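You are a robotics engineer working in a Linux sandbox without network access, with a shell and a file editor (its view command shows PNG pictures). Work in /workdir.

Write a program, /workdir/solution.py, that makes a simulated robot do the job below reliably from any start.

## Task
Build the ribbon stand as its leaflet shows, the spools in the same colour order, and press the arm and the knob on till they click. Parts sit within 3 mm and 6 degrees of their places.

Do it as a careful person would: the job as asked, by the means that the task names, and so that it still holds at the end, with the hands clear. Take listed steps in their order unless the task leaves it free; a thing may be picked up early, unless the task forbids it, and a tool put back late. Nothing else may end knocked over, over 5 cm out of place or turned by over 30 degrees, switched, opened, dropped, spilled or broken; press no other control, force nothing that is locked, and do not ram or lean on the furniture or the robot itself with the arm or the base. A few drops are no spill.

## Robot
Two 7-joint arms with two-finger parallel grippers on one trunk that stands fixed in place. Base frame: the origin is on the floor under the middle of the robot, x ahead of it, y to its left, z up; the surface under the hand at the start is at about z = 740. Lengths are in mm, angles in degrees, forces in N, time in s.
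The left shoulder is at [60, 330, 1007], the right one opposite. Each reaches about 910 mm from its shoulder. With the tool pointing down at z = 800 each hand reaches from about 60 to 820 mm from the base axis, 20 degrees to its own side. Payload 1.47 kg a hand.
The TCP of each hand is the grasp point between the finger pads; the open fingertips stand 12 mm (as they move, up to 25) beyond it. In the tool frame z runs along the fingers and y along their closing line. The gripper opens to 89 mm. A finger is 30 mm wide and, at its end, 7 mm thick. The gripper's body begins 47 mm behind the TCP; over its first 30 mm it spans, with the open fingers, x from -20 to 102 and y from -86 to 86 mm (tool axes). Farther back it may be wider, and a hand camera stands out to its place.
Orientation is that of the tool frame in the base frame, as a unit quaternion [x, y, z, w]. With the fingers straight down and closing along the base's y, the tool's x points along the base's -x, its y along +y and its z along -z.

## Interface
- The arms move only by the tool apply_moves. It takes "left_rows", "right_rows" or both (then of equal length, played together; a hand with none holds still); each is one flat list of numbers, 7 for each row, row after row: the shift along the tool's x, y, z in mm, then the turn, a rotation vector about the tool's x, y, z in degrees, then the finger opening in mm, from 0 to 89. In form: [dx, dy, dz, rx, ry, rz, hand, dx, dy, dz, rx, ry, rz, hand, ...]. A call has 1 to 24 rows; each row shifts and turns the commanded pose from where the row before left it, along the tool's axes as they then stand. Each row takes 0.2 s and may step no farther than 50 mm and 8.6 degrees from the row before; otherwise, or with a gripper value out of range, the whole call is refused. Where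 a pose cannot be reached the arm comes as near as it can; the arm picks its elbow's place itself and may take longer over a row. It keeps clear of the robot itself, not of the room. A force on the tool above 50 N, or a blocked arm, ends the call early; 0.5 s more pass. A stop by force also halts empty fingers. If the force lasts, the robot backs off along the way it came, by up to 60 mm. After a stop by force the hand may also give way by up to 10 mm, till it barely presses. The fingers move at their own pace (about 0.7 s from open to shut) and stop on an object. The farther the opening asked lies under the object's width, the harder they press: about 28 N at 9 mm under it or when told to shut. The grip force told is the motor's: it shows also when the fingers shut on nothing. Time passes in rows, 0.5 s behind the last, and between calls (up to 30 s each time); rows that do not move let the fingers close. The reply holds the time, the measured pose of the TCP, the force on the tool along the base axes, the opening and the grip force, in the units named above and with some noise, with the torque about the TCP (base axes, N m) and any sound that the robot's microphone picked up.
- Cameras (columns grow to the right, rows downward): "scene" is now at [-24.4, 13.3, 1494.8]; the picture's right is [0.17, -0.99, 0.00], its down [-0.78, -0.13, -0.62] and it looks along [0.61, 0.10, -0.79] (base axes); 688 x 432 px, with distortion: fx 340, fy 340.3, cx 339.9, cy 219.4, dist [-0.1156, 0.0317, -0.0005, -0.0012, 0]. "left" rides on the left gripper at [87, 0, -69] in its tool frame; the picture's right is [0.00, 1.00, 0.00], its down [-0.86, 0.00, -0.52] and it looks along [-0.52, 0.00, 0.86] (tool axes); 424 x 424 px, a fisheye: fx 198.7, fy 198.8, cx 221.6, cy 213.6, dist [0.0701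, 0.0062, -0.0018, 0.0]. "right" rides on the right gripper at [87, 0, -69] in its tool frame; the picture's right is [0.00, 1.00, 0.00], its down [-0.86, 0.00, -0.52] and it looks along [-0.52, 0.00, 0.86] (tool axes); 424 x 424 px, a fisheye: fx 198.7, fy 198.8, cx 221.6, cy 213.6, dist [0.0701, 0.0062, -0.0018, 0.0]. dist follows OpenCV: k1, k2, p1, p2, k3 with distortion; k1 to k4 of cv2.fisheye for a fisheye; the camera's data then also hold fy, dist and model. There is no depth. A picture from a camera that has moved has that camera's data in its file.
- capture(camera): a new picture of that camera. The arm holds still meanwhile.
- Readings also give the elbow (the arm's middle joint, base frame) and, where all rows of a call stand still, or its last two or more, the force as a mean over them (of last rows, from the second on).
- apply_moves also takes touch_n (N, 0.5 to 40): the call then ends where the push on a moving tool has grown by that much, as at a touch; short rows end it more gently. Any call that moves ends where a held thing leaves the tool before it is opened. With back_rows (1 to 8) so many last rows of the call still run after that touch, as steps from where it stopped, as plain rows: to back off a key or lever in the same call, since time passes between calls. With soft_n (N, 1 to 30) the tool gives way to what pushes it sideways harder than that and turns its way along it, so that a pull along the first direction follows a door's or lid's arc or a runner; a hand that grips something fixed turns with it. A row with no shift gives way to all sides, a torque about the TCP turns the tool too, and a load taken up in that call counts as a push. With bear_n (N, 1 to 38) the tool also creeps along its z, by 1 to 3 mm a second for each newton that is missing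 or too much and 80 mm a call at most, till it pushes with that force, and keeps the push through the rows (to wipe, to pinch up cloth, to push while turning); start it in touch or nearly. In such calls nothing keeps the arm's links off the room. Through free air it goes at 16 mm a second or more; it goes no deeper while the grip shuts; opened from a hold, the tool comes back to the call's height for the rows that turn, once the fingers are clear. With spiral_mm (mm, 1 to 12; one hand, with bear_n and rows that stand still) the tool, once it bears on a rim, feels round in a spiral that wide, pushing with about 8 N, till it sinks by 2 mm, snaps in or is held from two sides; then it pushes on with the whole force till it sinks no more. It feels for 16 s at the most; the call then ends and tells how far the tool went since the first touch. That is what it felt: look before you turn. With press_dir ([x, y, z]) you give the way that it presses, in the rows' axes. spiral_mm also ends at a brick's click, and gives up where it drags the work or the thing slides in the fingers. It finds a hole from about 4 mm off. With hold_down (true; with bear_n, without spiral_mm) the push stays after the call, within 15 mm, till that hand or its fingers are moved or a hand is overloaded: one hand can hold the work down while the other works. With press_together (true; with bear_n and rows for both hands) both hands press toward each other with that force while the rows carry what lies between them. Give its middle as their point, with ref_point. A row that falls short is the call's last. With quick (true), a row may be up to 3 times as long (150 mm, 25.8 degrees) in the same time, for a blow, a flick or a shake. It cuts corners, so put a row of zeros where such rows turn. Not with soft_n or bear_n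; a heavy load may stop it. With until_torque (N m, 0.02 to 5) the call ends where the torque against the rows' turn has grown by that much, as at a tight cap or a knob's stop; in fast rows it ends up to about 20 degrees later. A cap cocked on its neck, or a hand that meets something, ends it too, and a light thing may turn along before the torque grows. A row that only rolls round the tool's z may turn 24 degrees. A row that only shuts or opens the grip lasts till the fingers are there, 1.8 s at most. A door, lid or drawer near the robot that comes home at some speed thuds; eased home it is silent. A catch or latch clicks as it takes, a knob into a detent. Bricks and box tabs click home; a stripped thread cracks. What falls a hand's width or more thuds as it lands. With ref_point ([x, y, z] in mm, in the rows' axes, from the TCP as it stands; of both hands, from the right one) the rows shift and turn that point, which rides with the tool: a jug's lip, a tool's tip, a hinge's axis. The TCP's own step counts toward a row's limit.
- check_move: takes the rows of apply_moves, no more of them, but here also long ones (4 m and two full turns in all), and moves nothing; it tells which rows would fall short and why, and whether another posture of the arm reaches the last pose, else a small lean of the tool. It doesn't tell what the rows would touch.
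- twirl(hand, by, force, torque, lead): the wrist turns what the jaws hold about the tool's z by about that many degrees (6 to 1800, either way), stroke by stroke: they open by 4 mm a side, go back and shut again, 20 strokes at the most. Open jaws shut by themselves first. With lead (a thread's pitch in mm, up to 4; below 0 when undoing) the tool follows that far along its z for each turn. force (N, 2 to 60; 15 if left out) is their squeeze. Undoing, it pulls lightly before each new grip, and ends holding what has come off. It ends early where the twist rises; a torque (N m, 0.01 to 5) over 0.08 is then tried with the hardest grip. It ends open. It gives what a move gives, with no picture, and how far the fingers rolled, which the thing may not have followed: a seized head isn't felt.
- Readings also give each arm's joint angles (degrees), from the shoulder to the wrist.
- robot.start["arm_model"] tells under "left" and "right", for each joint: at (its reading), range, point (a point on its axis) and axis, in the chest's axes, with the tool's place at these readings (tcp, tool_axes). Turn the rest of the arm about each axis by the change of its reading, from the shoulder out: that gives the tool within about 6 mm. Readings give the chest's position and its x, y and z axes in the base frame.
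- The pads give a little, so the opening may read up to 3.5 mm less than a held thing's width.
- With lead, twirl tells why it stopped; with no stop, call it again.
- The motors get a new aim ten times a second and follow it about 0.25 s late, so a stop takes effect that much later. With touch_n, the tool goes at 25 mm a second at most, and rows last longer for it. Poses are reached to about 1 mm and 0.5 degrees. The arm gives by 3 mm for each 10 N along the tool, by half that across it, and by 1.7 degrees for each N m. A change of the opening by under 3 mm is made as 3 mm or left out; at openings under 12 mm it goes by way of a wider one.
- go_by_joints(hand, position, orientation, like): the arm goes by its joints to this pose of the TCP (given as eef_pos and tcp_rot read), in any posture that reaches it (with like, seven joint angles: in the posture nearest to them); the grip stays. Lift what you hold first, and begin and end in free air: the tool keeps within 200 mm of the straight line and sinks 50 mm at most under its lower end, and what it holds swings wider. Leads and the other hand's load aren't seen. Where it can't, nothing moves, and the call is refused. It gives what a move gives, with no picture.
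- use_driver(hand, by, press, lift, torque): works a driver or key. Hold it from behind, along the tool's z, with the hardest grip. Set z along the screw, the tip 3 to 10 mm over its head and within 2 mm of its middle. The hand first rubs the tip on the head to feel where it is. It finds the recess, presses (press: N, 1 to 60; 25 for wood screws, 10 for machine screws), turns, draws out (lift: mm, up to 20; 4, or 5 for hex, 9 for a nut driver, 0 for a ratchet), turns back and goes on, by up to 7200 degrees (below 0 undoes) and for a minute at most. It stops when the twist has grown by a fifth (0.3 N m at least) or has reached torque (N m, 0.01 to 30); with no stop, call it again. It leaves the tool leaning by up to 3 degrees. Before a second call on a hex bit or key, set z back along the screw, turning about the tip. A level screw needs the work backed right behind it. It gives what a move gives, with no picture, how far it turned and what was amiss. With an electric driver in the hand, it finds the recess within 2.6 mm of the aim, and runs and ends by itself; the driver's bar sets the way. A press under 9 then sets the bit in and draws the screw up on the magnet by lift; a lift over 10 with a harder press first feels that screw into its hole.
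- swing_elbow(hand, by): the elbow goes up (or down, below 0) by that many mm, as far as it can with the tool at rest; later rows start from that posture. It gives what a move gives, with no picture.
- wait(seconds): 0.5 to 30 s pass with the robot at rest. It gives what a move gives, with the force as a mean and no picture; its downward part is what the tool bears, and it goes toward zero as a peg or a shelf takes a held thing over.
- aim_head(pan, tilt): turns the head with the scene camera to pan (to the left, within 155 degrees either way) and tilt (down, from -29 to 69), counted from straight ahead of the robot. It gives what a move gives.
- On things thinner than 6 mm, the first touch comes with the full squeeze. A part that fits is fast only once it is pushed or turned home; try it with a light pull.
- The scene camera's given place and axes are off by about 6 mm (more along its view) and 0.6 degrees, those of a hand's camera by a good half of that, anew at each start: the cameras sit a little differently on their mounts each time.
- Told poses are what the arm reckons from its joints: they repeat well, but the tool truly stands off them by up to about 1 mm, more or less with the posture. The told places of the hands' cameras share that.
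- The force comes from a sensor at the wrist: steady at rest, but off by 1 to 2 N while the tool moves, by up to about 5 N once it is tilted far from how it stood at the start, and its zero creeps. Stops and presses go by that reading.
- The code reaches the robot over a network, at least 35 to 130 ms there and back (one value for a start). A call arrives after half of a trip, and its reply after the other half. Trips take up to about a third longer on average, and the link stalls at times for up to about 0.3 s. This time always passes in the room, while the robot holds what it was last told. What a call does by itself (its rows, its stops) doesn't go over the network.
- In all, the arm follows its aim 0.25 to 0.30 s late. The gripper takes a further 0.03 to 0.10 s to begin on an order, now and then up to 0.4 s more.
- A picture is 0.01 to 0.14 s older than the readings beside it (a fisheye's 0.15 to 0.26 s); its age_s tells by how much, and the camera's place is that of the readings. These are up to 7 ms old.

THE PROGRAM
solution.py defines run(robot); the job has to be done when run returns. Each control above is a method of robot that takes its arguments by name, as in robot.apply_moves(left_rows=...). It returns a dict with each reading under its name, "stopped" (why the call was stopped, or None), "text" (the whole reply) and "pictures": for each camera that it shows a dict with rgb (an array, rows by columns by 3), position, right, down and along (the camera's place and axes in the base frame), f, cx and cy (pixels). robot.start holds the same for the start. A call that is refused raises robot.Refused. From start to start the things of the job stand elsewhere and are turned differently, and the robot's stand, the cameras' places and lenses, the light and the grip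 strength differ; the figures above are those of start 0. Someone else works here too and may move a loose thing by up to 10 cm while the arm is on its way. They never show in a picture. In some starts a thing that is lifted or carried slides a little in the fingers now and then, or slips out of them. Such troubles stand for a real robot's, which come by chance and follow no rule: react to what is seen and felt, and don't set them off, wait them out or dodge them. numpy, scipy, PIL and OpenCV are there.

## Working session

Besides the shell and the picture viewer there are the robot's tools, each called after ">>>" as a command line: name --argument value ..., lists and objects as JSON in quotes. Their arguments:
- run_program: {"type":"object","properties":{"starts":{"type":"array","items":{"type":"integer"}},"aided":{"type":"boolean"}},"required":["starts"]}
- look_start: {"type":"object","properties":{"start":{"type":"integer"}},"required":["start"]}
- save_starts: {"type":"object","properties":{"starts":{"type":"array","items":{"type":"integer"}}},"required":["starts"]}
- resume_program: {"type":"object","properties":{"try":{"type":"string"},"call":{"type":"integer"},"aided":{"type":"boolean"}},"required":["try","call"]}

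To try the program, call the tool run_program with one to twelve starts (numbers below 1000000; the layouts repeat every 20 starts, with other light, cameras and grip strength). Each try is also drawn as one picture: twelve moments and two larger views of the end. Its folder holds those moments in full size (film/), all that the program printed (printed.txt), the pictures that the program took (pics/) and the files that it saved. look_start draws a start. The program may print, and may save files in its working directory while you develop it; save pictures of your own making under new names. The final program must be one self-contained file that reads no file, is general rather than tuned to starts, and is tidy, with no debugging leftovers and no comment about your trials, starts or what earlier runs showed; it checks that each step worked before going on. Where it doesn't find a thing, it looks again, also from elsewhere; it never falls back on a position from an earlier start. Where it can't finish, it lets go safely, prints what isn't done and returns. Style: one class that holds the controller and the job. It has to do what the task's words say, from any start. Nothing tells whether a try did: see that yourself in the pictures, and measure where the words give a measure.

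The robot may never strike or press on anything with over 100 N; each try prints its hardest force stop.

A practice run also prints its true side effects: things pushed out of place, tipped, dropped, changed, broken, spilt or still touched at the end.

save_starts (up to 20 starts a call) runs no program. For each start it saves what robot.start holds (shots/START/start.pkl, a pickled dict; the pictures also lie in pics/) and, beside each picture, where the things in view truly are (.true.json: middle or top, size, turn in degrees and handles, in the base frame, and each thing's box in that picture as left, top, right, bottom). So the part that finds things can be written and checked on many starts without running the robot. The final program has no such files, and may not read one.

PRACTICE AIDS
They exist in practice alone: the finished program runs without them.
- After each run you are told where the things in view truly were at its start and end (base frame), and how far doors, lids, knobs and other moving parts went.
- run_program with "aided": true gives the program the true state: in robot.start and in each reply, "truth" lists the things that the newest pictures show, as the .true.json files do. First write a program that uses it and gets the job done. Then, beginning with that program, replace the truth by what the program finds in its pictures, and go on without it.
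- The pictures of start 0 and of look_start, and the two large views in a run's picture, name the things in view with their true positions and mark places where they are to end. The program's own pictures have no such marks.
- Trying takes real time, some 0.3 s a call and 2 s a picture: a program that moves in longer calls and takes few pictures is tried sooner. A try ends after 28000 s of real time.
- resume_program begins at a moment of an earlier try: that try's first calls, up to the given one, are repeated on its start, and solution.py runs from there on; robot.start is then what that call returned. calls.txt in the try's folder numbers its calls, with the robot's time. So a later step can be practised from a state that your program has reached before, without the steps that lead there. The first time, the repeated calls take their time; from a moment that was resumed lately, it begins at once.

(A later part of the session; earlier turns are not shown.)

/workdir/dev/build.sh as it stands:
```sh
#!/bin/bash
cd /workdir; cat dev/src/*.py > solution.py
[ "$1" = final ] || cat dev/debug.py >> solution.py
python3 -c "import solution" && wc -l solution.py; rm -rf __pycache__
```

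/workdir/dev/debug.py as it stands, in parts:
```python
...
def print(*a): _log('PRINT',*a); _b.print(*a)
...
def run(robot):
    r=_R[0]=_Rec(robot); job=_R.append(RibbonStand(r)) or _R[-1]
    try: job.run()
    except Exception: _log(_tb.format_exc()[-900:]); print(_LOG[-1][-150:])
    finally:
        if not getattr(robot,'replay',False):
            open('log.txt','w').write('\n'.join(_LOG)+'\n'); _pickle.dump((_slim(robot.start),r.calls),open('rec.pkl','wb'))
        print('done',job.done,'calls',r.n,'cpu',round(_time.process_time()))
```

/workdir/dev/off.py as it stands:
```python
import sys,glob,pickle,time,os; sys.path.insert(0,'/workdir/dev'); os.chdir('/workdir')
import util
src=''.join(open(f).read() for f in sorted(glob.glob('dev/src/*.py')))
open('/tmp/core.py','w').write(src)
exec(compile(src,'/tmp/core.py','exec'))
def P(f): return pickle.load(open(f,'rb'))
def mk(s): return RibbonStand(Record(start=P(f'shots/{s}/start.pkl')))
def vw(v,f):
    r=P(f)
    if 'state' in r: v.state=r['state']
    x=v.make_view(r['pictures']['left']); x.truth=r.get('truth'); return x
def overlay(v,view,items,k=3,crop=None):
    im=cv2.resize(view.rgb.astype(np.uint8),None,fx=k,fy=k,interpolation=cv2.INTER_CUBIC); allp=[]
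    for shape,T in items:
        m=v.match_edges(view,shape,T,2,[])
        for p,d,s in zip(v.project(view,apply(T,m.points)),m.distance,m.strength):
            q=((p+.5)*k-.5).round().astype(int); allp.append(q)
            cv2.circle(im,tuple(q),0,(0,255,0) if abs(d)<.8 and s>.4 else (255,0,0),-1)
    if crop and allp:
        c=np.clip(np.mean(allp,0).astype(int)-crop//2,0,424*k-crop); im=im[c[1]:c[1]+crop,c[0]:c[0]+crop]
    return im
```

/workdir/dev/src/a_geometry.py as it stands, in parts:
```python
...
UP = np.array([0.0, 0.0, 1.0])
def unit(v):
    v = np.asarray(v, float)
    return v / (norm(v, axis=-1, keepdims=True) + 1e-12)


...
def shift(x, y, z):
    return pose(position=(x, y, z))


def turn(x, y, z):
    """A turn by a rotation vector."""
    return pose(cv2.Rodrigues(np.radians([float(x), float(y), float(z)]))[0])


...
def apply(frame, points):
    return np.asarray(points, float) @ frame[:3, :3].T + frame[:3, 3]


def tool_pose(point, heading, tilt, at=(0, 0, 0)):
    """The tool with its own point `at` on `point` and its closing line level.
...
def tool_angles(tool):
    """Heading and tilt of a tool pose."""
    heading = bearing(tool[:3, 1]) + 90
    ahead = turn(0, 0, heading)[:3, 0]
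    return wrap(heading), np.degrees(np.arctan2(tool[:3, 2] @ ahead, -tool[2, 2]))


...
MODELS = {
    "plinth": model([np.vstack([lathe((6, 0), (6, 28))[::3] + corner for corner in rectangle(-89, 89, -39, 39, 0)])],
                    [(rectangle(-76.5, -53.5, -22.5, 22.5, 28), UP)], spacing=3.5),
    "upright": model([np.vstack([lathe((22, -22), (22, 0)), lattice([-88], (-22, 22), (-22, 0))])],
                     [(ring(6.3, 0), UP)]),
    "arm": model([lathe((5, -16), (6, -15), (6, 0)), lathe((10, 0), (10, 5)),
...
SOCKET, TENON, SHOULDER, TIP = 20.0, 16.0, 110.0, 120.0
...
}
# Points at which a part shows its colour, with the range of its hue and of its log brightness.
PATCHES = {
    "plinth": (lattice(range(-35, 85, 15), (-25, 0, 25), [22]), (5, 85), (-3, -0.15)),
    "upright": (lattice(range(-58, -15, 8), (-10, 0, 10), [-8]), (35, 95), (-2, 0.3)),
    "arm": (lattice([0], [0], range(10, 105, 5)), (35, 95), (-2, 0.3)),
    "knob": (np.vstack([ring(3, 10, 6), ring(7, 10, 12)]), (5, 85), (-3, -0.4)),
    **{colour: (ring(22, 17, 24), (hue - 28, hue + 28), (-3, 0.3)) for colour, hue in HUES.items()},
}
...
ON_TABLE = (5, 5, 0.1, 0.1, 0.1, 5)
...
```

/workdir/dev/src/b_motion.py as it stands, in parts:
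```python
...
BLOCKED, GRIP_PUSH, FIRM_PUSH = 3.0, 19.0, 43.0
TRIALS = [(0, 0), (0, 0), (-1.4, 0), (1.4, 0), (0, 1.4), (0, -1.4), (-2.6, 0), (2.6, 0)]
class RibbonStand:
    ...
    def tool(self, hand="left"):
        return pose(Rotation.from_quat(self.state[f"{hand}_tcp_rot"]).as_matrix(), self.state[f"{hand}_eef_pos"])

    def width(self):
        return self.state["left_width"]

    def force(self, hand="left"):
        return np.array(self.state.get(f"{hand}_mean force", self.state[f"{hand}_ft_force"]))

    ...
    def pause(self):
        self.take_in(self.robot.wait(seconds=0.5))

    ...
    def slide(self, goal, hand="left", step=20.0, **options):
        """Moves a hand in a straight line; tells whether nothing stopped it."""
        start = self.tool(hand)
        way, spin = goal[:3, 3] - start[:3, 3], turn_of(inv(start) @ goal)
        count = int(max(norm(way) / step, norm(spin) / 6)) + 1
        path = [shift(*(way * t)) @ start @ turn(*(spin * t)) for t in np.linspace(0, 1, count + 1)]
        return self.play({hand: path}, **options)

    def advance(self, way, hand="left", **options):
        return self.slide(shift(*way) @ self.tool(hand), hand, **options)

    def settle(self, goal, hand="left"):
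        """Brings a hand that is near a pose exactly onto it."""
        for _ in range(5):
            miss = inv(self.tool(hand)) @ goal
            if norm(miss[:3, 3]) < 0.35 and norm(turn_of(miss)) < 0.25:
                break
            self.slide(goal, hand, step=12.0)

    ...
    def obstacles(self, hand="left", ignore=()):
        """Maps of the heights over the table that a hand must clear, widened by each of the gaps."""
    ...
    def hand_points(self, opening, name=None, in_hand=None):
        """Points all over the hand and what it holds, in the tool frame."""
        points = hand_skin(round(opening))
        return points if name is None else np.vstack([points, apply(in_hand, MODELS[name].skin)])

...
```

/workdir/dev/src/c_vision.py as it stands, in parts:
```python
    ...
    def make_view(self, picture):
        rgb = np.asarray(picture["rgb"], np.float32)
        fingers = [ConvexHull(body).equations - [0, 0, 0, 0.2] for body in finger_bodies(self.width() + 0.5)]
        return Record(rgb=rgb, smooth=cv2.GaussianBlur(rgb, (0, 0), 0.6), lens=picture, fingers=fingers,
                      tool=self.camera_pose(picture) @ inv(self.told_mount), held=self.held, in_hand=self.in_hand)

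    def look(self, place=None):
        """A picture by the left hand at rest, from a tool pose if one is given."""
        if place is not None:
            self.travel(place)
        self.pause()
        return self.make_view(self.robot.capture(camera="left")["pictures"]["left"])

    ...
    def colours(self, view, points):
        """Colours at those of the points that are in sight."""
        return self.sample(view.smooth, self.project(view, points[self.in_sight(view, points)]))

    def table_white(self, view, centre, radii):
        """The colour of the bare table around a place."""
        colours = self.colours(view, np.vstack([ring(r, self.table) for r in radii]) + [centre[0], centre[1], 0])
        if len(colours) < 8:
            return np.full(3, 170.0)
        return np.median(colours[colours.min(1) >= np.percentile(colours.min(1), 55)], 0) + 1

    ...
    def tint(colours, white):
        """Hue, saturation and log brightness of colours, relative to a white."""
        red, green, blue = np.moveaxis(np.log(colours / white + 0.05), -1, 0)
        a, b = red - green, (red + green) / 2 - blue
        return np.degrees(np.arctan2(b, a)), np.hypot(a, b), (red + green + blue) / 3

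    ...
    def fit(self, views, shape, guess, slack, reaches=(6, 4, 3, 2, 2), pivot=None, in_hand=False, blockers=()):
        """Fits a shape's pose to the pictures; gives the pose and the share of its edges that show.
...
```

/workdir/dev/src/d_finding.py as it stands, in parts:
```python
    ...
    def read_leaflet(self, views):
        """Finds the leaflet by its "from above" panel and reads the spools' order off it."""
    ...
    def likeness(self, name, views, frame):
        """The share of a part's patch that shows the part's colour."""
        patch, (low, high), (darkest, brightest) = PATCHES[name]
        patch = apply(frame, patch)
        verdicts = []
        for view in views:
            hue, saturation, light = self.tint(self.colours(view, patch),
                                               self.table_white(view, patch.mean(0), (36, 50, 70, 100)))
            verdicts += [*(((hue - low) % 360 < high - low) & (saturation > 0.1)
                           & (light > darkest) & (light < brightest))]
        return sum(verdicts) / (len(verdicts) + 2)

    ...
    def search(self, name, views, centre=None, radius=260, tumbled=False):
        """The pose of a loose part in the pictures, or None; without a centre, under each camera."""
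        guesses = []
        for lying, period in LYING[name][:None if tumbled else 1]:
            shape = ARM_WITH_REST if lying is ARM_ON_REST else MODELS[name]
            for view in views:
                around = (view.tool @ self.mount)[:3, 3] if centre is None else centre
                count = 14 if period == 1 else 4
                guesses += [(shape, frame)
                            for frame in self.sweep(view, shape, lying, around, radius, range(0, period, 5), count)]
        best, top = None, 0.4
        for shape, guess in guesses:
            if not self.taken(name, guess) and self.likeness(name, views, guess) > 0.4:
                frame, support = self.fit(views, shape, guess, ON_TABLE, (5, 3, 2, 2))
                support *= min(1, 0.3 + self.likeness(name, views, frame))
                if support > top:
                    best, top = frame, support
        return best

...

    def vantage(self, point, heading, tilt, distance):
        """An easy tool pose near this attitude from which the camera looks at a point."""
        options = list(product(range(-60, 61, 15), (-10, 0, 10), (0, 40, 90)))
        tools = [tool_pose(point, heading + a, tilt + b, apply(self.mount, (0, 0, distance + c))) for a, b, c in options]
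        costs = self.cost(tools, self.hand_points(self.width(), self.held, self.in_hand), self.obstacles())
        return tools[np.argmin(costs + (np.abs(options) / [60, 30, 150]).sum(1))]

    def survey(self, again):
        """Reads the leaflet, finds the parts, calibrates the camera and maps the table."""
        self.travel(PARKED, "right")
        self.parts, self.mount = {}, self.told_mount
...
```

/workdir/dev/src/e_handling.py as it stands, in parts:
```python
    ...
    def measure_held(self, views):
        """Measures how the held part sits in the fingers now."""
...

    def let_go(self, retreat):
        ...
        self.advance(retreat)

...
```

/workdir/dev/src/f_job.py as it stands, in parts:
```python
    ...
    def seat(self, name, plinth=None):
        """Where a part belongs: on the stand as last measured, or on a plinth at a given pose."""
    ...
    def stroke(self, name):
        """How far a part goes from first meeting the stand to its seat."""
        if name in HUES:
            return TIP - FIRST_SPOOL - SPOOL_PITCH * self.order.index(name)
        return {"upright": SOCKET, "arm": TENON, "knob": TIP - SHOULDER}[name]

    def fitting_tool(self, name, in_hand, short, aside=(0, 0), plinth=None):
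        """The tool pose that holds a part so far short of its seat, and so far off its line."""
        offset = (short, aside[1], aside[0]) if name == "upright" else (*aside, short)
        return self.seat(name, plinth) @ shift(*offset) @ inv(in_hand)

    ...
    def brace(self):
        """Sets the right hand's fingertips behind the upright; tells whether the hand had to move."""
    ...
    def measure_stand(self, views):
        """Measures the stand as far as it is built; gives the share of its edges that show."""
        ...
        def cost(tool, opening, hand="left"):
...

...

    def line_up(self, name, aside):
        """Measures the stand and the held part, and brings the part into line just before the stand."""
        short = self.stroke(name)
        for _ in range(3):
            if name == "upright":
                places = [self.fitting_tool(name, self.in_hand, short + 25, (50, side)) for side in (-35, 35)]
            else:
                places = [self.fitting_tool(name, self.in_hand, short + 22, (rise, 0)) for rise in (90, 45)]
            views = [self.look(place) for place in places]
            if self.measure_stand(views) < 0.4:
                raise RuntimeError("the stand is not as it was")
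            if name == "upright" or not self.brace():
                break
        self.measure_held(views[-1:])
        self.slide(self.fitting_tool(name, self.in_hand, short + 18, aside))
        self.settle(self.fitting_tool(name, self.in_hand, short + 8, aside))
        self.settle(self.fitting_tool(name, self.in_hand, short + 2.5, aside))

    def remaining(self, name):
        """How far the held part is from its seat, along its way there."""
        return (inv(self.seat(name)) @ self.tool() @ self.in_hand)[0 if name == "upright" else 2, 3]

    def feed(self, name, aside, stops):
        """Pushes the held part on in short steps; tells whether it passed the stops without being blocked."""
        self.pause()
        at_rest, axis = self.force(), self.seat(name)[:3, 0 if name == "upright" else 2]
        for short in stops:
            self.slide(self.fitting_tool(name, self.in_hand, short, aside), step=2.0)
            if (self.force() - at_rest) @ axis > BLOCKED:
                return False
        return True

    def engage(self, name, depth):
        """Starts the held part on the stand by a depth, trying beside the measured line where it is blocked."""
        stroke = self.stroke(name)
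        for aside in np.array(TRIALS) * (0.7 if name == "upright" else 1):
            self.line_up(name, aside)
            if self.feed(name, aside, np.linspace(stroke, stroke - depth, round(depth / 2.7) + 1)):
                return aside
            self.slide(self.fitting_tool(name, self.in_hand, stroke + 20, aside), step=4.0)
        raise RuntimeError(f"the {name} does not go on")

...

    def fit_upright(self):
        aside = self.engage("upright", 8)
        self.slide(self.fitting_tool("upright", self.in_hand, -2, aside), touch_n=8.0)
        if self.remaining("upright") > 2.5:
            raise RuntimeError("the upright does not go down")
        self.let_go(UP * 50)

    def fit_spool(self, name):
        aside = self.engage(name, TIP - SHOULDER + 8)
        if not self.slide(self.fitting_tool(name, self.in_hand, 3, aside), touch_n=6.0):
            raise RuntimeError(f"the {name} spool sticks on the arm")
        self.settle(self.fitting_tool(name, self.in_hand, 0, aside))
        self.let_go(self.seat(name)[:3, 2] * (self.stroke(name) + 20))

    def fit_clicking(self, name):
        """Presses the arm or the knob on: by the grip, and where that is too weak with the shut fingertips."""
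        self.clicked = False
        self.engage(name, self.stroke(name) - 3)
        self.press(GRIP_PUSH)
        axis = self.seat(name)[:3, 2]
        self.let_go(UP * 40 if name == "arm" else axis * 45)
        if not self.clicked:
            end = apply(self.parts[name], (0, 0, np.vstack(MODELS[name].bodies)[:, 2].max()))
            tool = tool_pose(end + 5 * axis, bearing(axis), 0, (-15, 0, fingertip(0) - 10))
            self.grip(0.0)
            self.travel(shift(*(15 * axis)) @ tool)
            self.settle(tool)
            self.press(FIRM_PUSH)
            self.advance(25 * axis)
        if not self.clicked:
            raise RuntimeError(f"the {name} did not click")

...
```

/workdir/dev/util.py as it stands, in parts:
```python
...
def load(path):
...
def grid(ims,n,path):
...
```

>>> run_program --starts '[0,1,2,7,11,12]' --aided true

```text
start 0: the program ran to its end; ended at 636 s after 508 calls; force stops 0; side effects: none; picture: runs/015_start0/film.png
truly, at the start (base frame, mm): ribbon stand plinth middle [594.0, -102.0, 754.0], turned -91.0 degrees; ribbon stand upright middle [621.0, 134.0, 751.0], turned -179.0 degrees; satin ribbon spool middle [484.0, 297.0, 750.0], turned -110.0 degrees; satin ribbon spool middle [594.0, 271.0, 750.0], turned 149.0 degrees; satin ribbon spool middle [537.0, 398.0, 750.0], turned 175.0 degrees; satin ribbon spool middle [495.0, 170.0, 750.0], turned 141.0 degrees; satin ribbon spool middle [634.0, 395.0, 750.0], turned 135.0 degrees; ribbon stand arm middle [423.0, 19.0, 760.0], turned 15.0 degrees; ribbon stand knob middle [719.0, 362.0, 750.0], turned 77.0 degrees; dowel rest middle [425.0, 13.0, 750.0], turned -75.0 degrees; pressure cup middle [482.0, -255.0, 747.0], turned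 -90.0 degrees; waxer thumb nut middle [482.0, -335.0, 747.0], turned -90.0 degrees
truly, at the end (base frame, mm): ribbon stand plinth middle [574.0, -48.0, 754.0], turned 80.0 degrees; ribbon stand upright middle [562.0, -112.0, 803.0], turned -100.0 degrees; satin ribbon spool middle [567.0, -85.0, 834.0], turned 137.0 degrees; satin ribbon spool middle [571.0, -65.0, 833.0], turned 169.0 degrees; satin ribbon spool middle [491.0, 325.0, 750.0], turned -170.0 degrees; satin ribbon spool middle [495.0, 170.0, 750.0], turned 141.0 degrees; satin ribbon spool middle [634.0, 395.0, 750.0], turned 135.0 degrees; ribbon stand arm middle [574.0, -49.0, 834.0], turned -166.0 degrees; ribbon stand knob middle [719.0, 362.0, 750.0], turned 77.0 degrees; worn wax ring middle [482.0, -415.0, 748.0], turned -90.0 degrees; waxer thumb nut middle [482.0, -335.0, 747.0], turned -90.0 degrees; pressure cup middle [482.0, -255.0, 747.0], turned -90.0 degrees; scrap tray middle [492.0, -545.0, 753.0], turned -90.0 degrees; new wax ring middle [592.0, -485.0, 748.0], turned -90.0 degrees
the plinth slipped out of the fingers
the green slipped out of the fingers
the left hand met something on its way
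the left hand met something on its way
done ['plinth', 'upright', 'arm', 'red', 'yellow'] calls 508 cpu 50

start 1: the program ran to its end; ended at 299 s after 272 calls; force stops 0; side effects: ribbon upright is still touched; picture: runs/015_start1/film.png
truly, at the start (base frame, mm): ribbon stand plinth middle [534.0, 88.0, 754.0], turned -87.0 degrees; ribbon stand upright middle [497.0, 229.0, 751.0], turned 178.0 degrees; satin ribbon spool middle [409.0, 445.0, 750.0], turned 59.0 degrees; satin ribbon spool middle [531.0, 353.0, 750.0], turned 35.0 degrees; satin ribbon spool middle [508.0, 455.0, 750.0], turned 94.0 degrees; satin ribbon spool middle [321.0, 213.0, 750.0], turned 91.0 degrees; satin ribbon spool middle [379.0, 340.0, 750.0], turned 40.0 degrees; ribbon stand arm middle [315.0, 84.0, 760.0], turned -1.0 degrees; ribbon stand knob middle [382.0, 118.0, 750.0], turned 57.0 degrees; dowel rest middle [316.0, 78.0, 750.0], turned -90.0 degrees; ribbon stand leaflet middle [715.0, 227.0, 873.0], turned -92.0 degrees; pressure cup middle [382.0, -155.0, 747.0], turned -90.0 degrees; waxer thumb nut middle [382.0, -235.0, 747.0], turned -90.0 degrees
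truly, at the end (base frame, mm): ribbon stand plinth middle [523.0, 74.0, 754.0], turned 90.0 degrees; ribbon stand upright middle [519.0, 13.0, 841.0], turned 4.0 degrees; satin ribbon spool middle [409.0, 445.0, 750.0], turned 59.0 degrees; satin ribbon spool middle [531.0, 353.0, 750.0], turned 35.0 degrees; satin ribbon spool middle [508.0, 455.0, 750.0], turned 94.0 degrees; satin ribbon spool middle [321.0, 213.0, 750.0], turned 91.0 degrees; satin ribbon spool middle [379.0, 340.0, 750.0], turned 40.0 degrees; ribbon stand arm middle [315.0, 84.0, 760.0], turned -1.0 degrees; ribbon stand knob middle [382.0, 118.0, 750.0], turned 57.0 degrees; dowel rest middle [316.0, 78.0, 750.0], turned -90.0 degrees; pressure cup middle [382.0, -155.0, 747.0], turned -90.0 degrees; ribbon stand leaflet middle [715.0, 227.0, 873.0], turned -92.0 degrees; scrap tray middle [392.0, -445.0, 753.0], turned -90.0 degrees; worn wax ring middle [382.0, -315.0, 748.0], turned -90.0 degrees; new wax ring middle [492.0, -385.0, 748.0], turned -90.0 degrees; waxer thumb nut middle [382.0, -235.0, 747.0], turned -90.0 degrees
the upright does not go on
 ~~~~~~~~~~~~^^
  File "solution.py", line 1325, in g
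    r=orig(self,*a,**k)
  File "solution.py", line 1262, in recover
    raise KeyError
KeyError

done ['plinth'] calls 272 cpu 21

start 2: the program ran to its end; ended at 155 s after 118 calls; force stops 0; side effects: ribbon upright is still touched; picture: runs/015_start2/film.png
truly, at the start (base frame, mm): ribbon stand plinth middle [598.0, 104.0, 754.0], turned 131.0 degrees; ribbon stand upright middle [609.0, 254.0, 751.0], turned -177.0 degrees; satin ribbon spool middle [639.0, 341.0, 750.0], turned 34.0 degrees; satin ribbon spool middle [513.0, 502.0, 750.0], turned 160.0 degrees; satin ribbon spool middle [515.0, 377.0, 750.0], turned -152.0 degrees; satin ribbon spool middle [418.0, 185.0, 750.0], turned -173.0 degrees; satin ribbon spool middle [759.0, 486.0, 750.0], turned -61.0 degrees; ribbon stand arm middle [443.0, -5.0, 760.0], turned -3.0 degrees; ribbon stand knob middle [458.0, 303.0, 750.0], turned 3.0 degrees; dowel rest middle [443.0, -11.0, 750.0], turned -93.0 degrees; pressure cup middle [482.0, -155.0, 747.0], turned -90.0 degrees; waxer thumb nut middle [482.0, -235.0, 747.0], turned -90.0 degrees; ribbon stand leaflet middle [809.0, 166.0, 873.0], turned -90.0 degrees; worn wax ring middle [482.0, -315.0, 748.0], turned -90.0 degrees
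truly, at the end (base frame, mm): ribbon stand plinth middle [638.0, 58.0, 754.0], turned 90.0 degrees; ribbon stand upright middle [603.0, 85.0, 851.0], turned 90.0 degrees; satin ribbon spool middle [639.0, 341.0, 750.0], turned 34.0 degrees; satin ribbon spool middle [513.0, 502.0, 750.0], turned 160.0 degrees; satin ribbon spool middle [515.0, 377.0, 750.0], turned -152.0 degrees; satin ribbon spool middle [418.0, 185.0, 750.0], turned -173.0 degrees; satin ribbon spool middle [759.0, 486.0, 750.0], turned -61.0 degrees; ribbon stand arm middle [443.0, -5.0, 760.0], turned -3.0 degrees; ribbon stand knob middle [458.0, 303.0, 750.0], turned 3.0 degrees; ribbon stand leaflet middle [809.0, 166.0, 873.0], turned -90.0 degrees; dowel rest middle [443.0, -11.0, 750.0], turned -93.0 degrees; pressure cup middle [482.0, -155.0, 747.0], turned -90.0 degrees; scrap tray middle [492.0, -445.0, 753.0], turned -90.0 degrees; worn wax ring middle [482.0, -315.0, 748.0], turned -90.0 degrees; waxer thumb nut middle [482.0, -235.0, 747.0], turned -90.0 degrees; new wax ring middle [592.0, -385.0, 748.0], turned -90.0 degrees
the left hand met something on its way
 ~~~~~~~~~~~~^^
  File "solution.py", line 1325, in g
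    r=orig(self,*a,**k)
  File "solution.py", line 1262, in recover
    raise KeyError
KeyError

done ['plinth'] calls 118 cpu 21

start 7: the program ran to its end; ended at 334 s after 299 calls; force stops 0; side effects: ribbon upright is still touched; picture: runs/015_start7/film.png
truly, at the start (base frame, mm): ribbon stand plinth middle [518.0, 35.0, 754.0], turned -97.0 degrees; ribbon stand upright middle [530.0, 279.0, 751.0], turned -155.0 degrees; satin ribbon spool middle [426.0, 280.0, 750.0], turned 91.0 degrees; satin ribbon spool middle [557.0, 387.0, 750.0], turned 118.0 degrees; satin ribbon spool middle [391.0, 447.0, 750.0], turned -165.0 degrees; satin ribbon spool middle [295.0, 328.0, 750.0], turned 45.0 degrees; satin ribbon spool middle [343.0, 540.0, 750.0], turned -10.0 degrees; ribbon stand arm middle [369.0, 128.0, 760.0], turned -18.0 degrees; ribbon stand knob middle [522.0, 170.0, 750.0], turned 68.0 degrees; dowel rest middle [369.0, 122.0, 750.0], turned -108.0 degrees; pressure cup middle [382.0, -105.0, 747.0], turned -90.0 degrees; waxer thumb nut middle [382.0, -185.0, 747.0], turned -90.0 degrees; ribbon stand leaflet middle [725.0, 266.0, 873.0], turned -88.0 degrees; worn wax ring middle [382.0, -265.0, 748.0], turned -90.0 degrees; yarn waxer leaflet middle [721.0, -245.0, 873.0], turned -90.0 degrees; new wax ring middle [492.0, -335.0, 748.0], turned -90.0 degrees
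truly, at the end (base frame, mm): ribbon stand plinth middle [548.0, 22.0, 754.0], turned 90.0 degrees; ribbon stand upright middle [546.0, -39.0, 842.0], turned 6.0 degrees; satin ribbon spool middle [426.0, 280.0, 750.0], turned 91.0 degrees; satin ribbon spool middle [557.0, 387.0, 750.0], turned 118.0 degrees; satin ribbon spool middle [391.0, 447.0, 750.0], turned -165.0 degrees; satin ribbon spool middle [295.0, 328.0, 750.0], turned 45.0 degrees; ribbon stand arm middle [369.0, 128.0, 760.0], turned -18.0 degrees; ribbon stand knob middle [522.0, 170.0, 750.0], turned 68.0 degrees; pressure cup middle [382.0, -105.0, 747.0], turned -90.0 degrees; dowel rest middle [369.0, 122.0, 750.0], turned -108.0 degrees; waxer thumb nut middle [382.0, -185.0, 747.0], turned -90.0 degrees; yarn waxer leaflet middle [721.0, -245.0, 873.0], turned -90.0 degrees; scrap tray middle [392.0, -395.0, 753.0], turned -90.0 degrees; worn wax ring middle [382.0, -265.0, 748.0], turned -90.0 degrees; new wax ring middle [492.0, -335.0, 748.0], turned -90.0 degrees; ribbon stand leaflet middle [725.0, 266.0, 873.0], turned -88.0 degrees
the upright does not go on
 ~~~~~~~~~~~~^^
  File "solution.py", line 1325, in g
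    r=orig(self,*a,**k)
  File "solution.py", line 1262, in recover
    raise KeyError
KeyError

done ['plinth'] calls 299 cpu 24

start 11: the program ran to its end; ended at 38 s after 23 calls; force stops 0; side effects: none; picture: runs/015_start11/film.png
truly, at the start (base frame, mm): ribbon stand plinth middle [665.0, 38.0, 754.0], turned 61.0 degrees; ribbon stand upright middle [682.0, 244.0, 751.0], turned 126.0 degrees; satin ribbon spool middle [596.0, 454.0, 750.0], turned -48.0 degrees; satin ribbon spool middle [483.0, 455.0, 750.0], turned -82.0 degrees; satin ribbon spool middle [792.0, 454.0, 750.0], turned 174.0 degrees; satin ribbon spool middle [476.0, 330.0, 750.0], turned 118.0 degrees; satin ribbon spool middle [570.0, 274.0, 750.0], turned -72.0 degrees; ribbon stand arm middle [528.0, 26.0, 760.0], turned 7.0 degrees; ribbon stand knob middle [493.0, 170.0, 750.0], turned -14.0 degrees; dowel rest middle [530.0, 20.0, 750.0], turned -83.0 degrees; pressure cup middle [532.0, -155.0, 747.0], turned -90.0 degrees; waxer thumb nut middle [532.0, -235.0, 747.0], turned -90.0 degrees; worn wax ring middle [532.0, -315.0, 748.0], turned -90.0 degrees; ribbon stand leaflet middle [871.0, 185.0, 873.0], turned -90.0 degrees
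truly, at the end (base frame, mm): ribbon stand plinth middle [665.0, 38.0, 754.0], turned 61.0 degrees; ribbon stand upright middle [682.0, 244.0, 751.0], turned 126.0 degrees; satin ribbon spool middle [596.0, 454.0, 750.0], turned -48.0 degrees; satin ribbon spool middle [483.0, 455.0, 750.0], turned -82.0 degrees; satin ribbon spool middle [792.0, 454.0, 750.0], turned 174.0 degrees; satin ribbon spool middle [476.0, 330.0, 750.0], turned 118.0 degrees; satin ribbon spool middle [570.0, 274.0, 750.0], turned -72.0 degrees; ribbon stand arm middle [528.0, 26.0, 760.0], turned 7.0 degrees; ribbon stand knob middle [493.0, 170.0, 750.0], turned -14.0 degrees; scrap tray middle [542.0, -445.0, 753.0], turned -90.0 degrees; worn wax ring middle [532.0, -315.0, 748.0], turned -90.0 degrees; waxer thumb nut middle [532.0, -235.0, 747.0], turned -90.0 degrees; new wax ring middle [642.0, -385.0, 748.0], turned -90.0 degrees; pressure cup middle [532.0, -155.0, 747.0], turned -90.0 degrees; dowel rest middle [530.0, 20.0, 750.0], turned -83.0 degrees
(self,*a,**k)
  File "solution.py", line 813, in survey
    raise RuntimeError(f"the {name} is not in sight")
RuntimeError: the green is not in sight

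done [] calls 23 cpu 10

start 12: the program ran to its end; ended at 34 s after 23 calls; force stops 0; side effects: none; picture: runs/015_start12/film.png
truly, at the start (base frame, mm): ribbon stand plinth middle [713.0, 70.0, 754.0], turned -90.0 degrees; ribbon stand upright middle [667.0, 235.0, 751.0], turned 154.0 degrees; satin ribbon spool middle [513.0, 432.0, 750.0], turned -32.0 degrees; satin ribbon spool middle [615.0, 338.0, 750.0], turned 0.0 degrees; satin ribbon spool middle [617.0, 131.0, 750.0], turned -2.0 degrees; satin ribbon spool middle [499.0, 305.0, 750.0], turned 60.0 degrees; satin ribbon spool middle [761.0, 450.0, 750.0], turned -160.0 degrees; ribbon stand arm middle [544.0, 103.0, 760.0], turned -2.0 degrees; ribbon stand knob middle [617.0, 45.0, 750.0], turned -179.0 degrees; dowel rest middle [545.0, 97.0, 750.0], turned -92.0 degrees; pressure cup middle [532.0, -155.0, 747.0], turned -90.0 degrees; waxer thumb nut middle [532.0, -235.0, 747.0], turned -90.0 degrees
truly, at the end (base frame, mm): ribbon stand plinth middle [713.0, 70.0, 754.0], turned -90.0 degrees; ribbon stand upright middle [667.0, 235.0, 751.0], turned 154.0 degrees; satin ribbon spool middle [513.0, 432.0, 750.0], turned -32.0 degrees; satin ribbon spool middle [615.0, 338.0, 750.0], turned 0.0 degrees; satin ribbon spool middle [617.0, 131.0, 750.0], turned -2.0 degrees; satin ribbon spool middle [499.0, 305.0, 750.0], turned 60.0 degrees; satin ribbon spool middle [761.0, 450.0, 750.0], turned -160.0 degrees; ribbon stand arm middle [544.0, 103.0, 760.0], turned -2.0 degrees; ribbon stand knob middle [617.0, 45.0, 750.0], turned -179.0 degrees; scrap tray middle [542.0, -445.0, 753.0], turned -90.0 degrees; worn wax ring middle [532.0, -315.0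, 748.0], turned -90.0 degrees; waxer thumb nut middle [532.0, -235.0, 747.0], turned -90.0 degrees; dowel rest middle [545.0, 97.0, 750.0], turned -92.0 degrees; new wax ring middle [642.0, -385.0, 748.0], turned -90.0 degrees; pressure cup middle [532.0, -155.0, 747.0], turned -90.0 degrees
self,*a,**k)
  File "solution.py", line 813, in survey
    raise RuntimeError(f"the {name} is not in sight")
RuntimeError: the plinth is not in sight

done [] calls 23 cpu 9
```

```bash
cd /workdir && ls runs/015_start0 && grep -v "travel" runs/015_start0/log.txt | cut -c1-220 | sed 's/, /,/g'; grep travel runs/015_start0/log.txt | tail -8 | sed 's/, /,/g'
```

```text
calls.txt
film
film.png
pics
printed.txt
solution.pygrep: runs/015_start0/log.txt: No such file or directory
grep: runs/015_start0/log.txt: No such file or directory
```

```bash
cd /workdir && sed -i "s/if not getattr(robot,'replay',False):/if not globals().get('_REPLAY'):/" dev/debug.py && sed -i "s/except Exception: _log(_tb.format_exc()\[-900:\]); print(_LOG\[-1\]\[-150:\])/except Exception as e: _log(_tb.format_exc()[-700:]); print('CRASH',repr(e))/" dev/debug.py && sed -n '20,26p' runs/015_start0/calls.txt; cat >> dev/off.py <<'E'
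def pv(v,f,w=88.9):
    v.state=dict(v.state,left_width=w); return v.make_view(util.load(f))
def pics(run): return sorted(glob.glob(f'runs/{run}/pics/*_left.png'),key=lambda f:int(os.path.basename(f).split('_')[0]))[1:]
E
cat > dev/t5.py <<'E'
exec(open('/workdir/dev/off.py').read())
ims=[]
for s,n,T in ((11,'green',shift(792,454,740)),(12,'plinth',shift(713,70,740)@turn(0,0,-90))):
    v=mk(s); views=[pv(v,f) for f in pics(f'015_start{s}')]
    v.read_leaflet(views[:3]); print(v.leaflet[:3,3])
    print(v.fit(views,MODELS[n],T,ON_TABLE)[1],v.likeness(n,views,T),[x.tool[:3,3].round() for x in views])
    ims+=[x.rgb.astype(np.uint8)[:330] for x in views[:3]]
util.grid(ims,3,'v/a.png')
E
python3 dev/t5.py
```

```text
20 41.7 s check_move
21 44.4 s apply_moves
22 45.5 s wait
23 45.6 s capture
24 45.9 s check_move
25 51.3 s apply_moves
26 54.2 s apply_moves
[782.22029655  63.26673517 740.01199067]
0.6813019221219985 0.8673469387755102 [array([ 439.,  371., 1029.]), array([ 440.,  171., 1030.]), array([ 420.,   -0., 1029.]), array([ 399.,  100., 1030.]), array([ 399.,  330., 1030.])]
[792.22699104  50.82613433 740.01211977]
0.7192744577771608 0.3469387755102041 [array([ 440.,  370., 1030.]), array([ 441.,  170., 1030.]), array([4.200e+02, 1.000e+00, 1.029e+03]), array([ 400.,  100., 1030.]), array([ 400.,  330., 1029.])]
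```

```bash
cd /workdir && cat >> dev/t5.py <<'E'
for x in views:
    p=apply(T,PATCHES[n][0]); print(np.median(v.tint(v.colours(x,p),v.table_white(x,p.mean(0),(36,50,70,100))),1).round(2))
E
python3 dev/t5.py | tail -5; python3 - <<'E'
import glob,os
for s in (0,1,2,7): print(s,[os.path.basename(f)[:3] for f in sorted(glob.glob(f'/workdir/runs/015_start{s}/pics/*left.png'))])
E
```

```text
[42.55  0.26 -0.34]
[-5.7   0.13 -0.26]
[-80.58   0.18  -0.19]
[-70.91   0.17  -0.17]
[nan nan nan]
0 ['000', '009', '014', '018', '024', '028', '034', '042', '057', '062', '076', '080', '085', '091', '101', '106', '126', '131', '146', '150', '169', '180', '184', '191', '195', '215', '220', '245', '251', '264', '268', '274', '279', '291', '296', '347', '352', '365', '369', '374', '379', '412', '417', '431', '435', '440', '444', '478', '484', '498', '502', '516', '520', '525', '537', '541', '545']
1 ['000', '009', '014', '018', '024', '028', '034', '041', '056', '061', '082', '088', '103', '108', '115', '119', '141', '145', '166', '170', '191', '195', '216', '220', '240', '245', '265', '269', '286', '290']
2 ['000', '009', '014', '018', '024', '028', '034', '043', '058', '062', '080', '086', '100', '104', '122', '131', '136']
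7 ['000', '009', '014', '018', '024', '028', '034', '042', '057', '062', '082', '088', '103', '108', '126', '140', '145', '150', '155', '173', '178', '197', '201', '215', '220', '240', '244', '265', '269', '289', '293', '313', '317']
numpy/_core/fromnumeric.py:3860: RuntimeWarning: Mean of empty slice.
  return _methods._mean(a, axis=axis, dtype=dtype,
numpy/_core/_methods.py:136: RuntimeWarning: invalid value encountered in divide
  ret = um.true_divide(
```

View /workdir/v/a.png

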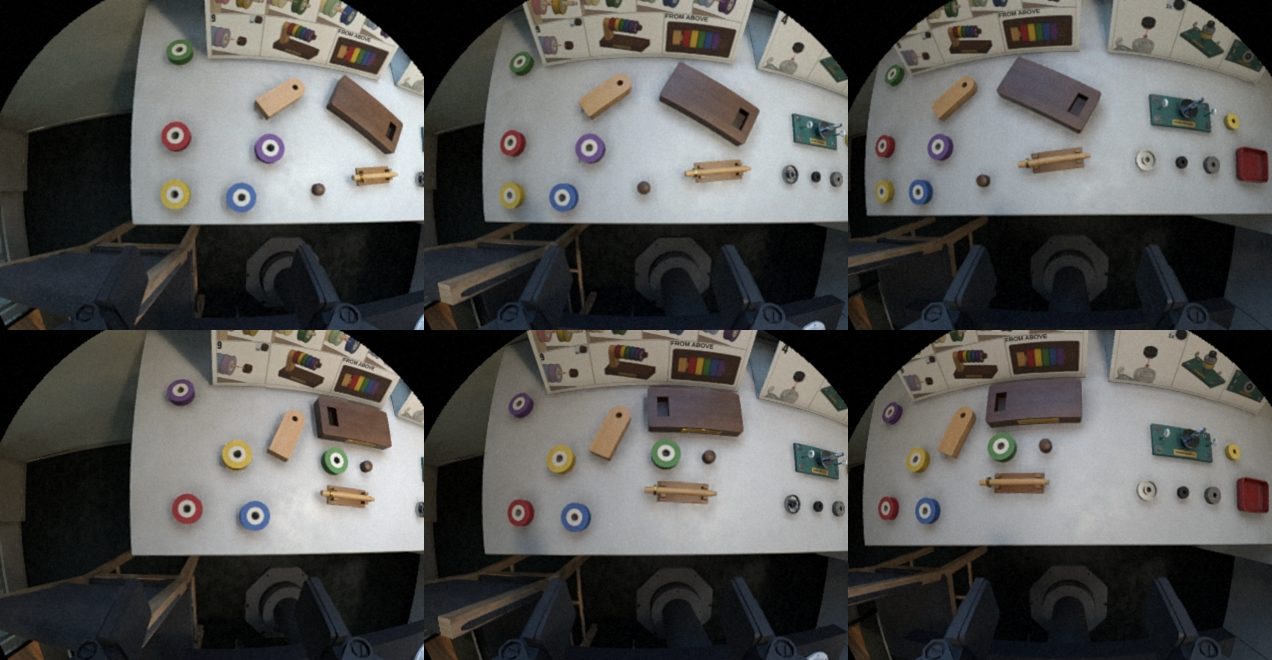

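```bash
cd /workdir && cat > dev/show.py <<'E'
import sys,glob; sys.path.insert(0,'/workdir/dev')
from util import *
ims=[]
for n in sys.argv[1:]:
    if '_' in n: d=f"/workdir/runs/{int(n.split('_')[0]):03d}_start{n.split('_')[1]}/"; continue
    if n[0]=='f': im=np.array(Image.open(sorted(glob.glob(d+'film/*'))[int(n[1:])]).convert('RGB'))[:340,60:484].copy()
    else: im=load(glob.glob(d+f'pics/{int(n):03d}_*.png')[0])['rgb'][:340].copy()
    cv2.putText(im,n,(3,16),0,0.55,(255,255,0),1); ims.append(im)
grid(ims,min(len(ims),3),'/workdir/v/a.png')
E
python3 dev/show.py 15_1 108 115 119 15_2 136 f11 15_0 f11; ls runs/015_start1/pics | grep -c true
```

```text
0
```

View /workdir/v/a.png

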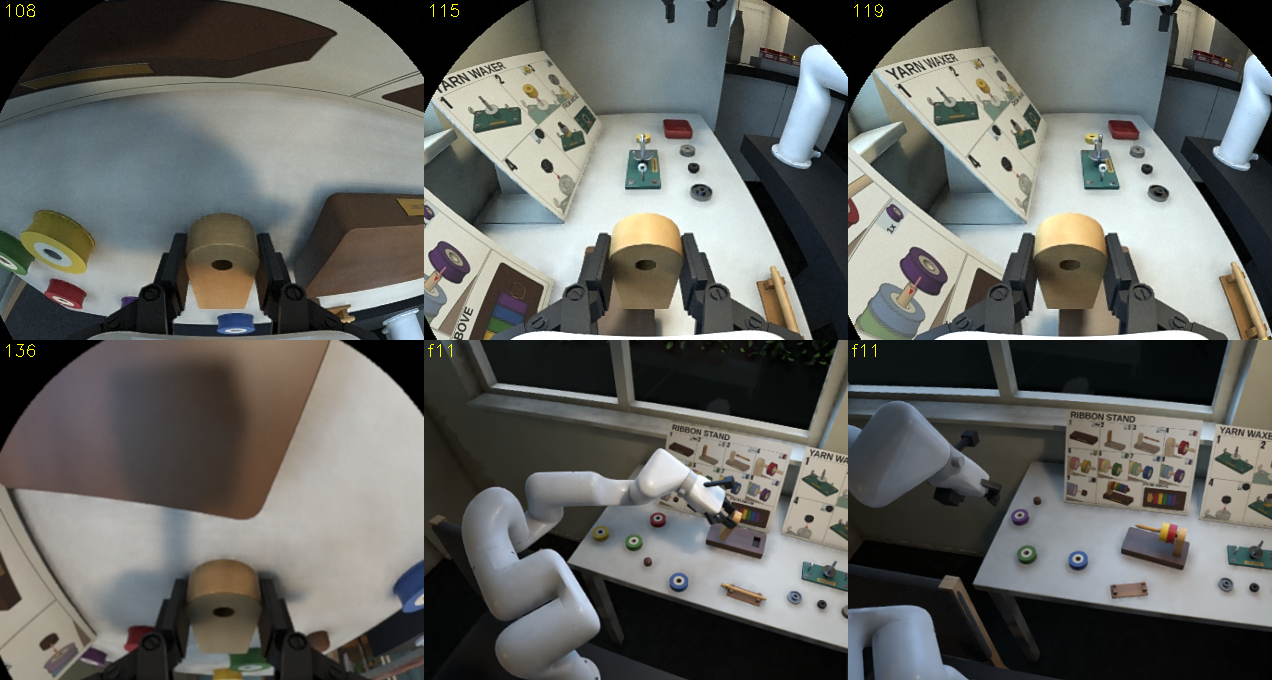

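```bash
cd /workdir && cat > dev/ed.py <<'E'
import glob
def _file(key): return glob.glob(f'/workdir/dev/src/{key}_*.py')[0] if len(key)==1 else key
def sub(key,old,new):
    p=_file(key); s=open(p).read(); assert s.count(old)==1,(s.count(old),old); open(p,'w').write(s.replace(old,new))
def method(key,name,new):
    """replace a method (with its decorator) by new text; empty text removes it"""
    import re
    p=_file(key); s=open(p).read()
    m=re.search(r'(    @staticmethod\n)?    def '+name+r'\(.*?\n(?=\n    def |\n    @|\n    # ---|\n\ndef |\Z)',s,re.S); assert m,name
    open(p,'w').write(s[:m.start()]+new.lstrip('\n')+s[m.end()+(0 if new else 1):])
E
python3 - <<'E'
import sys; sys.path.insert(0,'/workdir/dev'); from ed import *
sub('a','''with the range of its hue and of its log brightness.''','''with its range of hue, least saturation and highest log brightness.''')
sub('a','(5, 85), (-3, -0.15)),','(0, 360), 0.0, -0.05),')
sub('a','[-8]), (35, 95), (-2, 0.3)),','[-8]), (30, 95), 0.1, 0.5),')
sub('a','5)), (35, 95), (-2, 0.3)),','5)), (30, 95), 0.1, 0.5),')
sub('a','(5, 85), (-3, -0.4)),','(-20, 85), 0.1, -0.3),')
sub('a','hue + 28), (-3, 0.3))','hue + 28), 0.1, 0.5)')
sub('d','patch, (low, high), (darkest, brightest) = PATCHES[name]','patch, (low, high), palest, brightest = PATCHES[name]')
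sub('d','''(saturation > 0.1)
                           & (light > darkest) & (light < brightest))]''','''(saturation > palest) & (light < brightest))]''')
sub('d','around = (view.tool @ self.mount)[:3, 3] if centre is None else centre','around = (self.leaflet[0, 3] - 140, view.tool[1, 3]) if centre is None else centre')
sub('d','without a centre, under each camera','without a centre, all across the table')
method('d','vantage','''
    def vantage(self, point, heading, tilt, distance):
        """An easy tool pose near this attitude from which the camera sees a point past what the hand holds."""
        options = list(product(range(-60, 61, 15), (-10, 0, 10), (0, 40, 90)))
        sight = unit([0, -0.45 if self.held else -0.1, 1])
        tools = [tool_pose(point, heading + a, tilt + b, apply(self.mount, sight * (distance + c)))
                 for a, b, c in options]
        costs = self.cost(tools, self.hand_points(self.width(), self.held, self.in_hand), self.obstacles())
        return tools[np.argmin(costs + (np.abs(options) / [60, 30, 150]).sum(1))]
''')
method('f','line_up','''
    def line_up(self, name, aside):
        """Measures the stand and the held part, and brings the part into line just before the stand."""
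        short = self.stroke(name)
        for _ in range(3):
            views = [self.look(self.fitting_tool(name, self.in_hand, short + 22, (rise, 0))) for rise in (90, 45)]
            if self.measure_stand(views) < 0.4:
                raise RuntimeError("the stand is not as it was")
            if not self.brace():
                break
        self.measure_held(views[-1:])
        self.slide(self.fitting_tool(name, self.in_hand, short + 18, aside))
        self.settle(self.fitting_tool(name, self.in_hand, short + 8, aside))
        self.settle(self.fitting_tool(name, self.in_hand, short + 2.5, aside))
''')
method('f','fit_upright','''
    def fit_upright(self):
        """Dips one corner of the foot into the socket, snugs it into the socket's corner and stands it up."""
        def tool(inward, height, lean):
            corner = shift(-88, 22, -22)
            return (self.seat("upright") @ shift(SOCKET + height, -inward, inward) @ corner
                    @ turn(0, 11 * lean, 6 * lean) @ inv(corner) @ inv(self.in_hand))

        for _ in range(4):
            socket = apply(self.seat("upright"), (-68, 0, -11))
            view = self.look(self.vantage(socket, tool_angles(tool(0, 0, 0))[0], 45, 190))
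            if self.measure_stand([view]) < 0.4:
                raise RuntimeError("the plinth is not where it was")
            self.measure_held([self.look(tool(3, 30, 1))])
            self.settle(tool(3, 8, 1))
            self.settle(tool(3, 2, 1))
            self.pause()
            at_rest = self.force()
            for stop in ((3, -1, 1), (3, -3, 1), (-2.5, -3, 1), (-2.5, -6, 0.8), (-2.5, -9, 0.5), (-2, -12, 0.1)):
                self.slide(tool(*stop), step=1.0)
                if (self.force() - at_rest)[2] > 2 * BLOCKED:
                    break
            else:
                self.slide(tool(-2, -SOCKET - 1.5, 0), step=2.0, touch_n=8.0)
                if (inv(self.seat("upright")) @ self.tool() @ self.in_hand)[0, 3] < 3:
                    self.parts["plinth"] = self.parts["plinth"] @ shift(-2, -2, 0)
                    self.let_go(UP * 50)
                    return
            self.advance(UP * 35, step=4.0)
        raise RuntimeError("the upright does not go into the socket")
''')
method('f','remaining','')
sub('f','self.seat(name)[:3, 0 if name == "upright" else 2]','self.seat(name)[:3, 2]')
sub('f','np.array(TRIALS) * (0.7 if name == "upright" else 1)','TRIALS')
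sub('f','''        offset = (short, aside[1], aside[0]) if name == "upright" else (*aside, short)
        return self.seat(name, plinth) @ shift(*offset) @ inv(in_hand)''','''        return self.seat(name, plinth) @ shift(*aside, short) @ inv(in_hand)''')
sub('f','return {"upright": SOCKET, "arm": TENON, "knob": TIP - SHOULDER}[name]','return TENON if name == "arm" else TIP - SHOULDER')
E
bash dev/build.sh
```

```text
1374 solution.py
```

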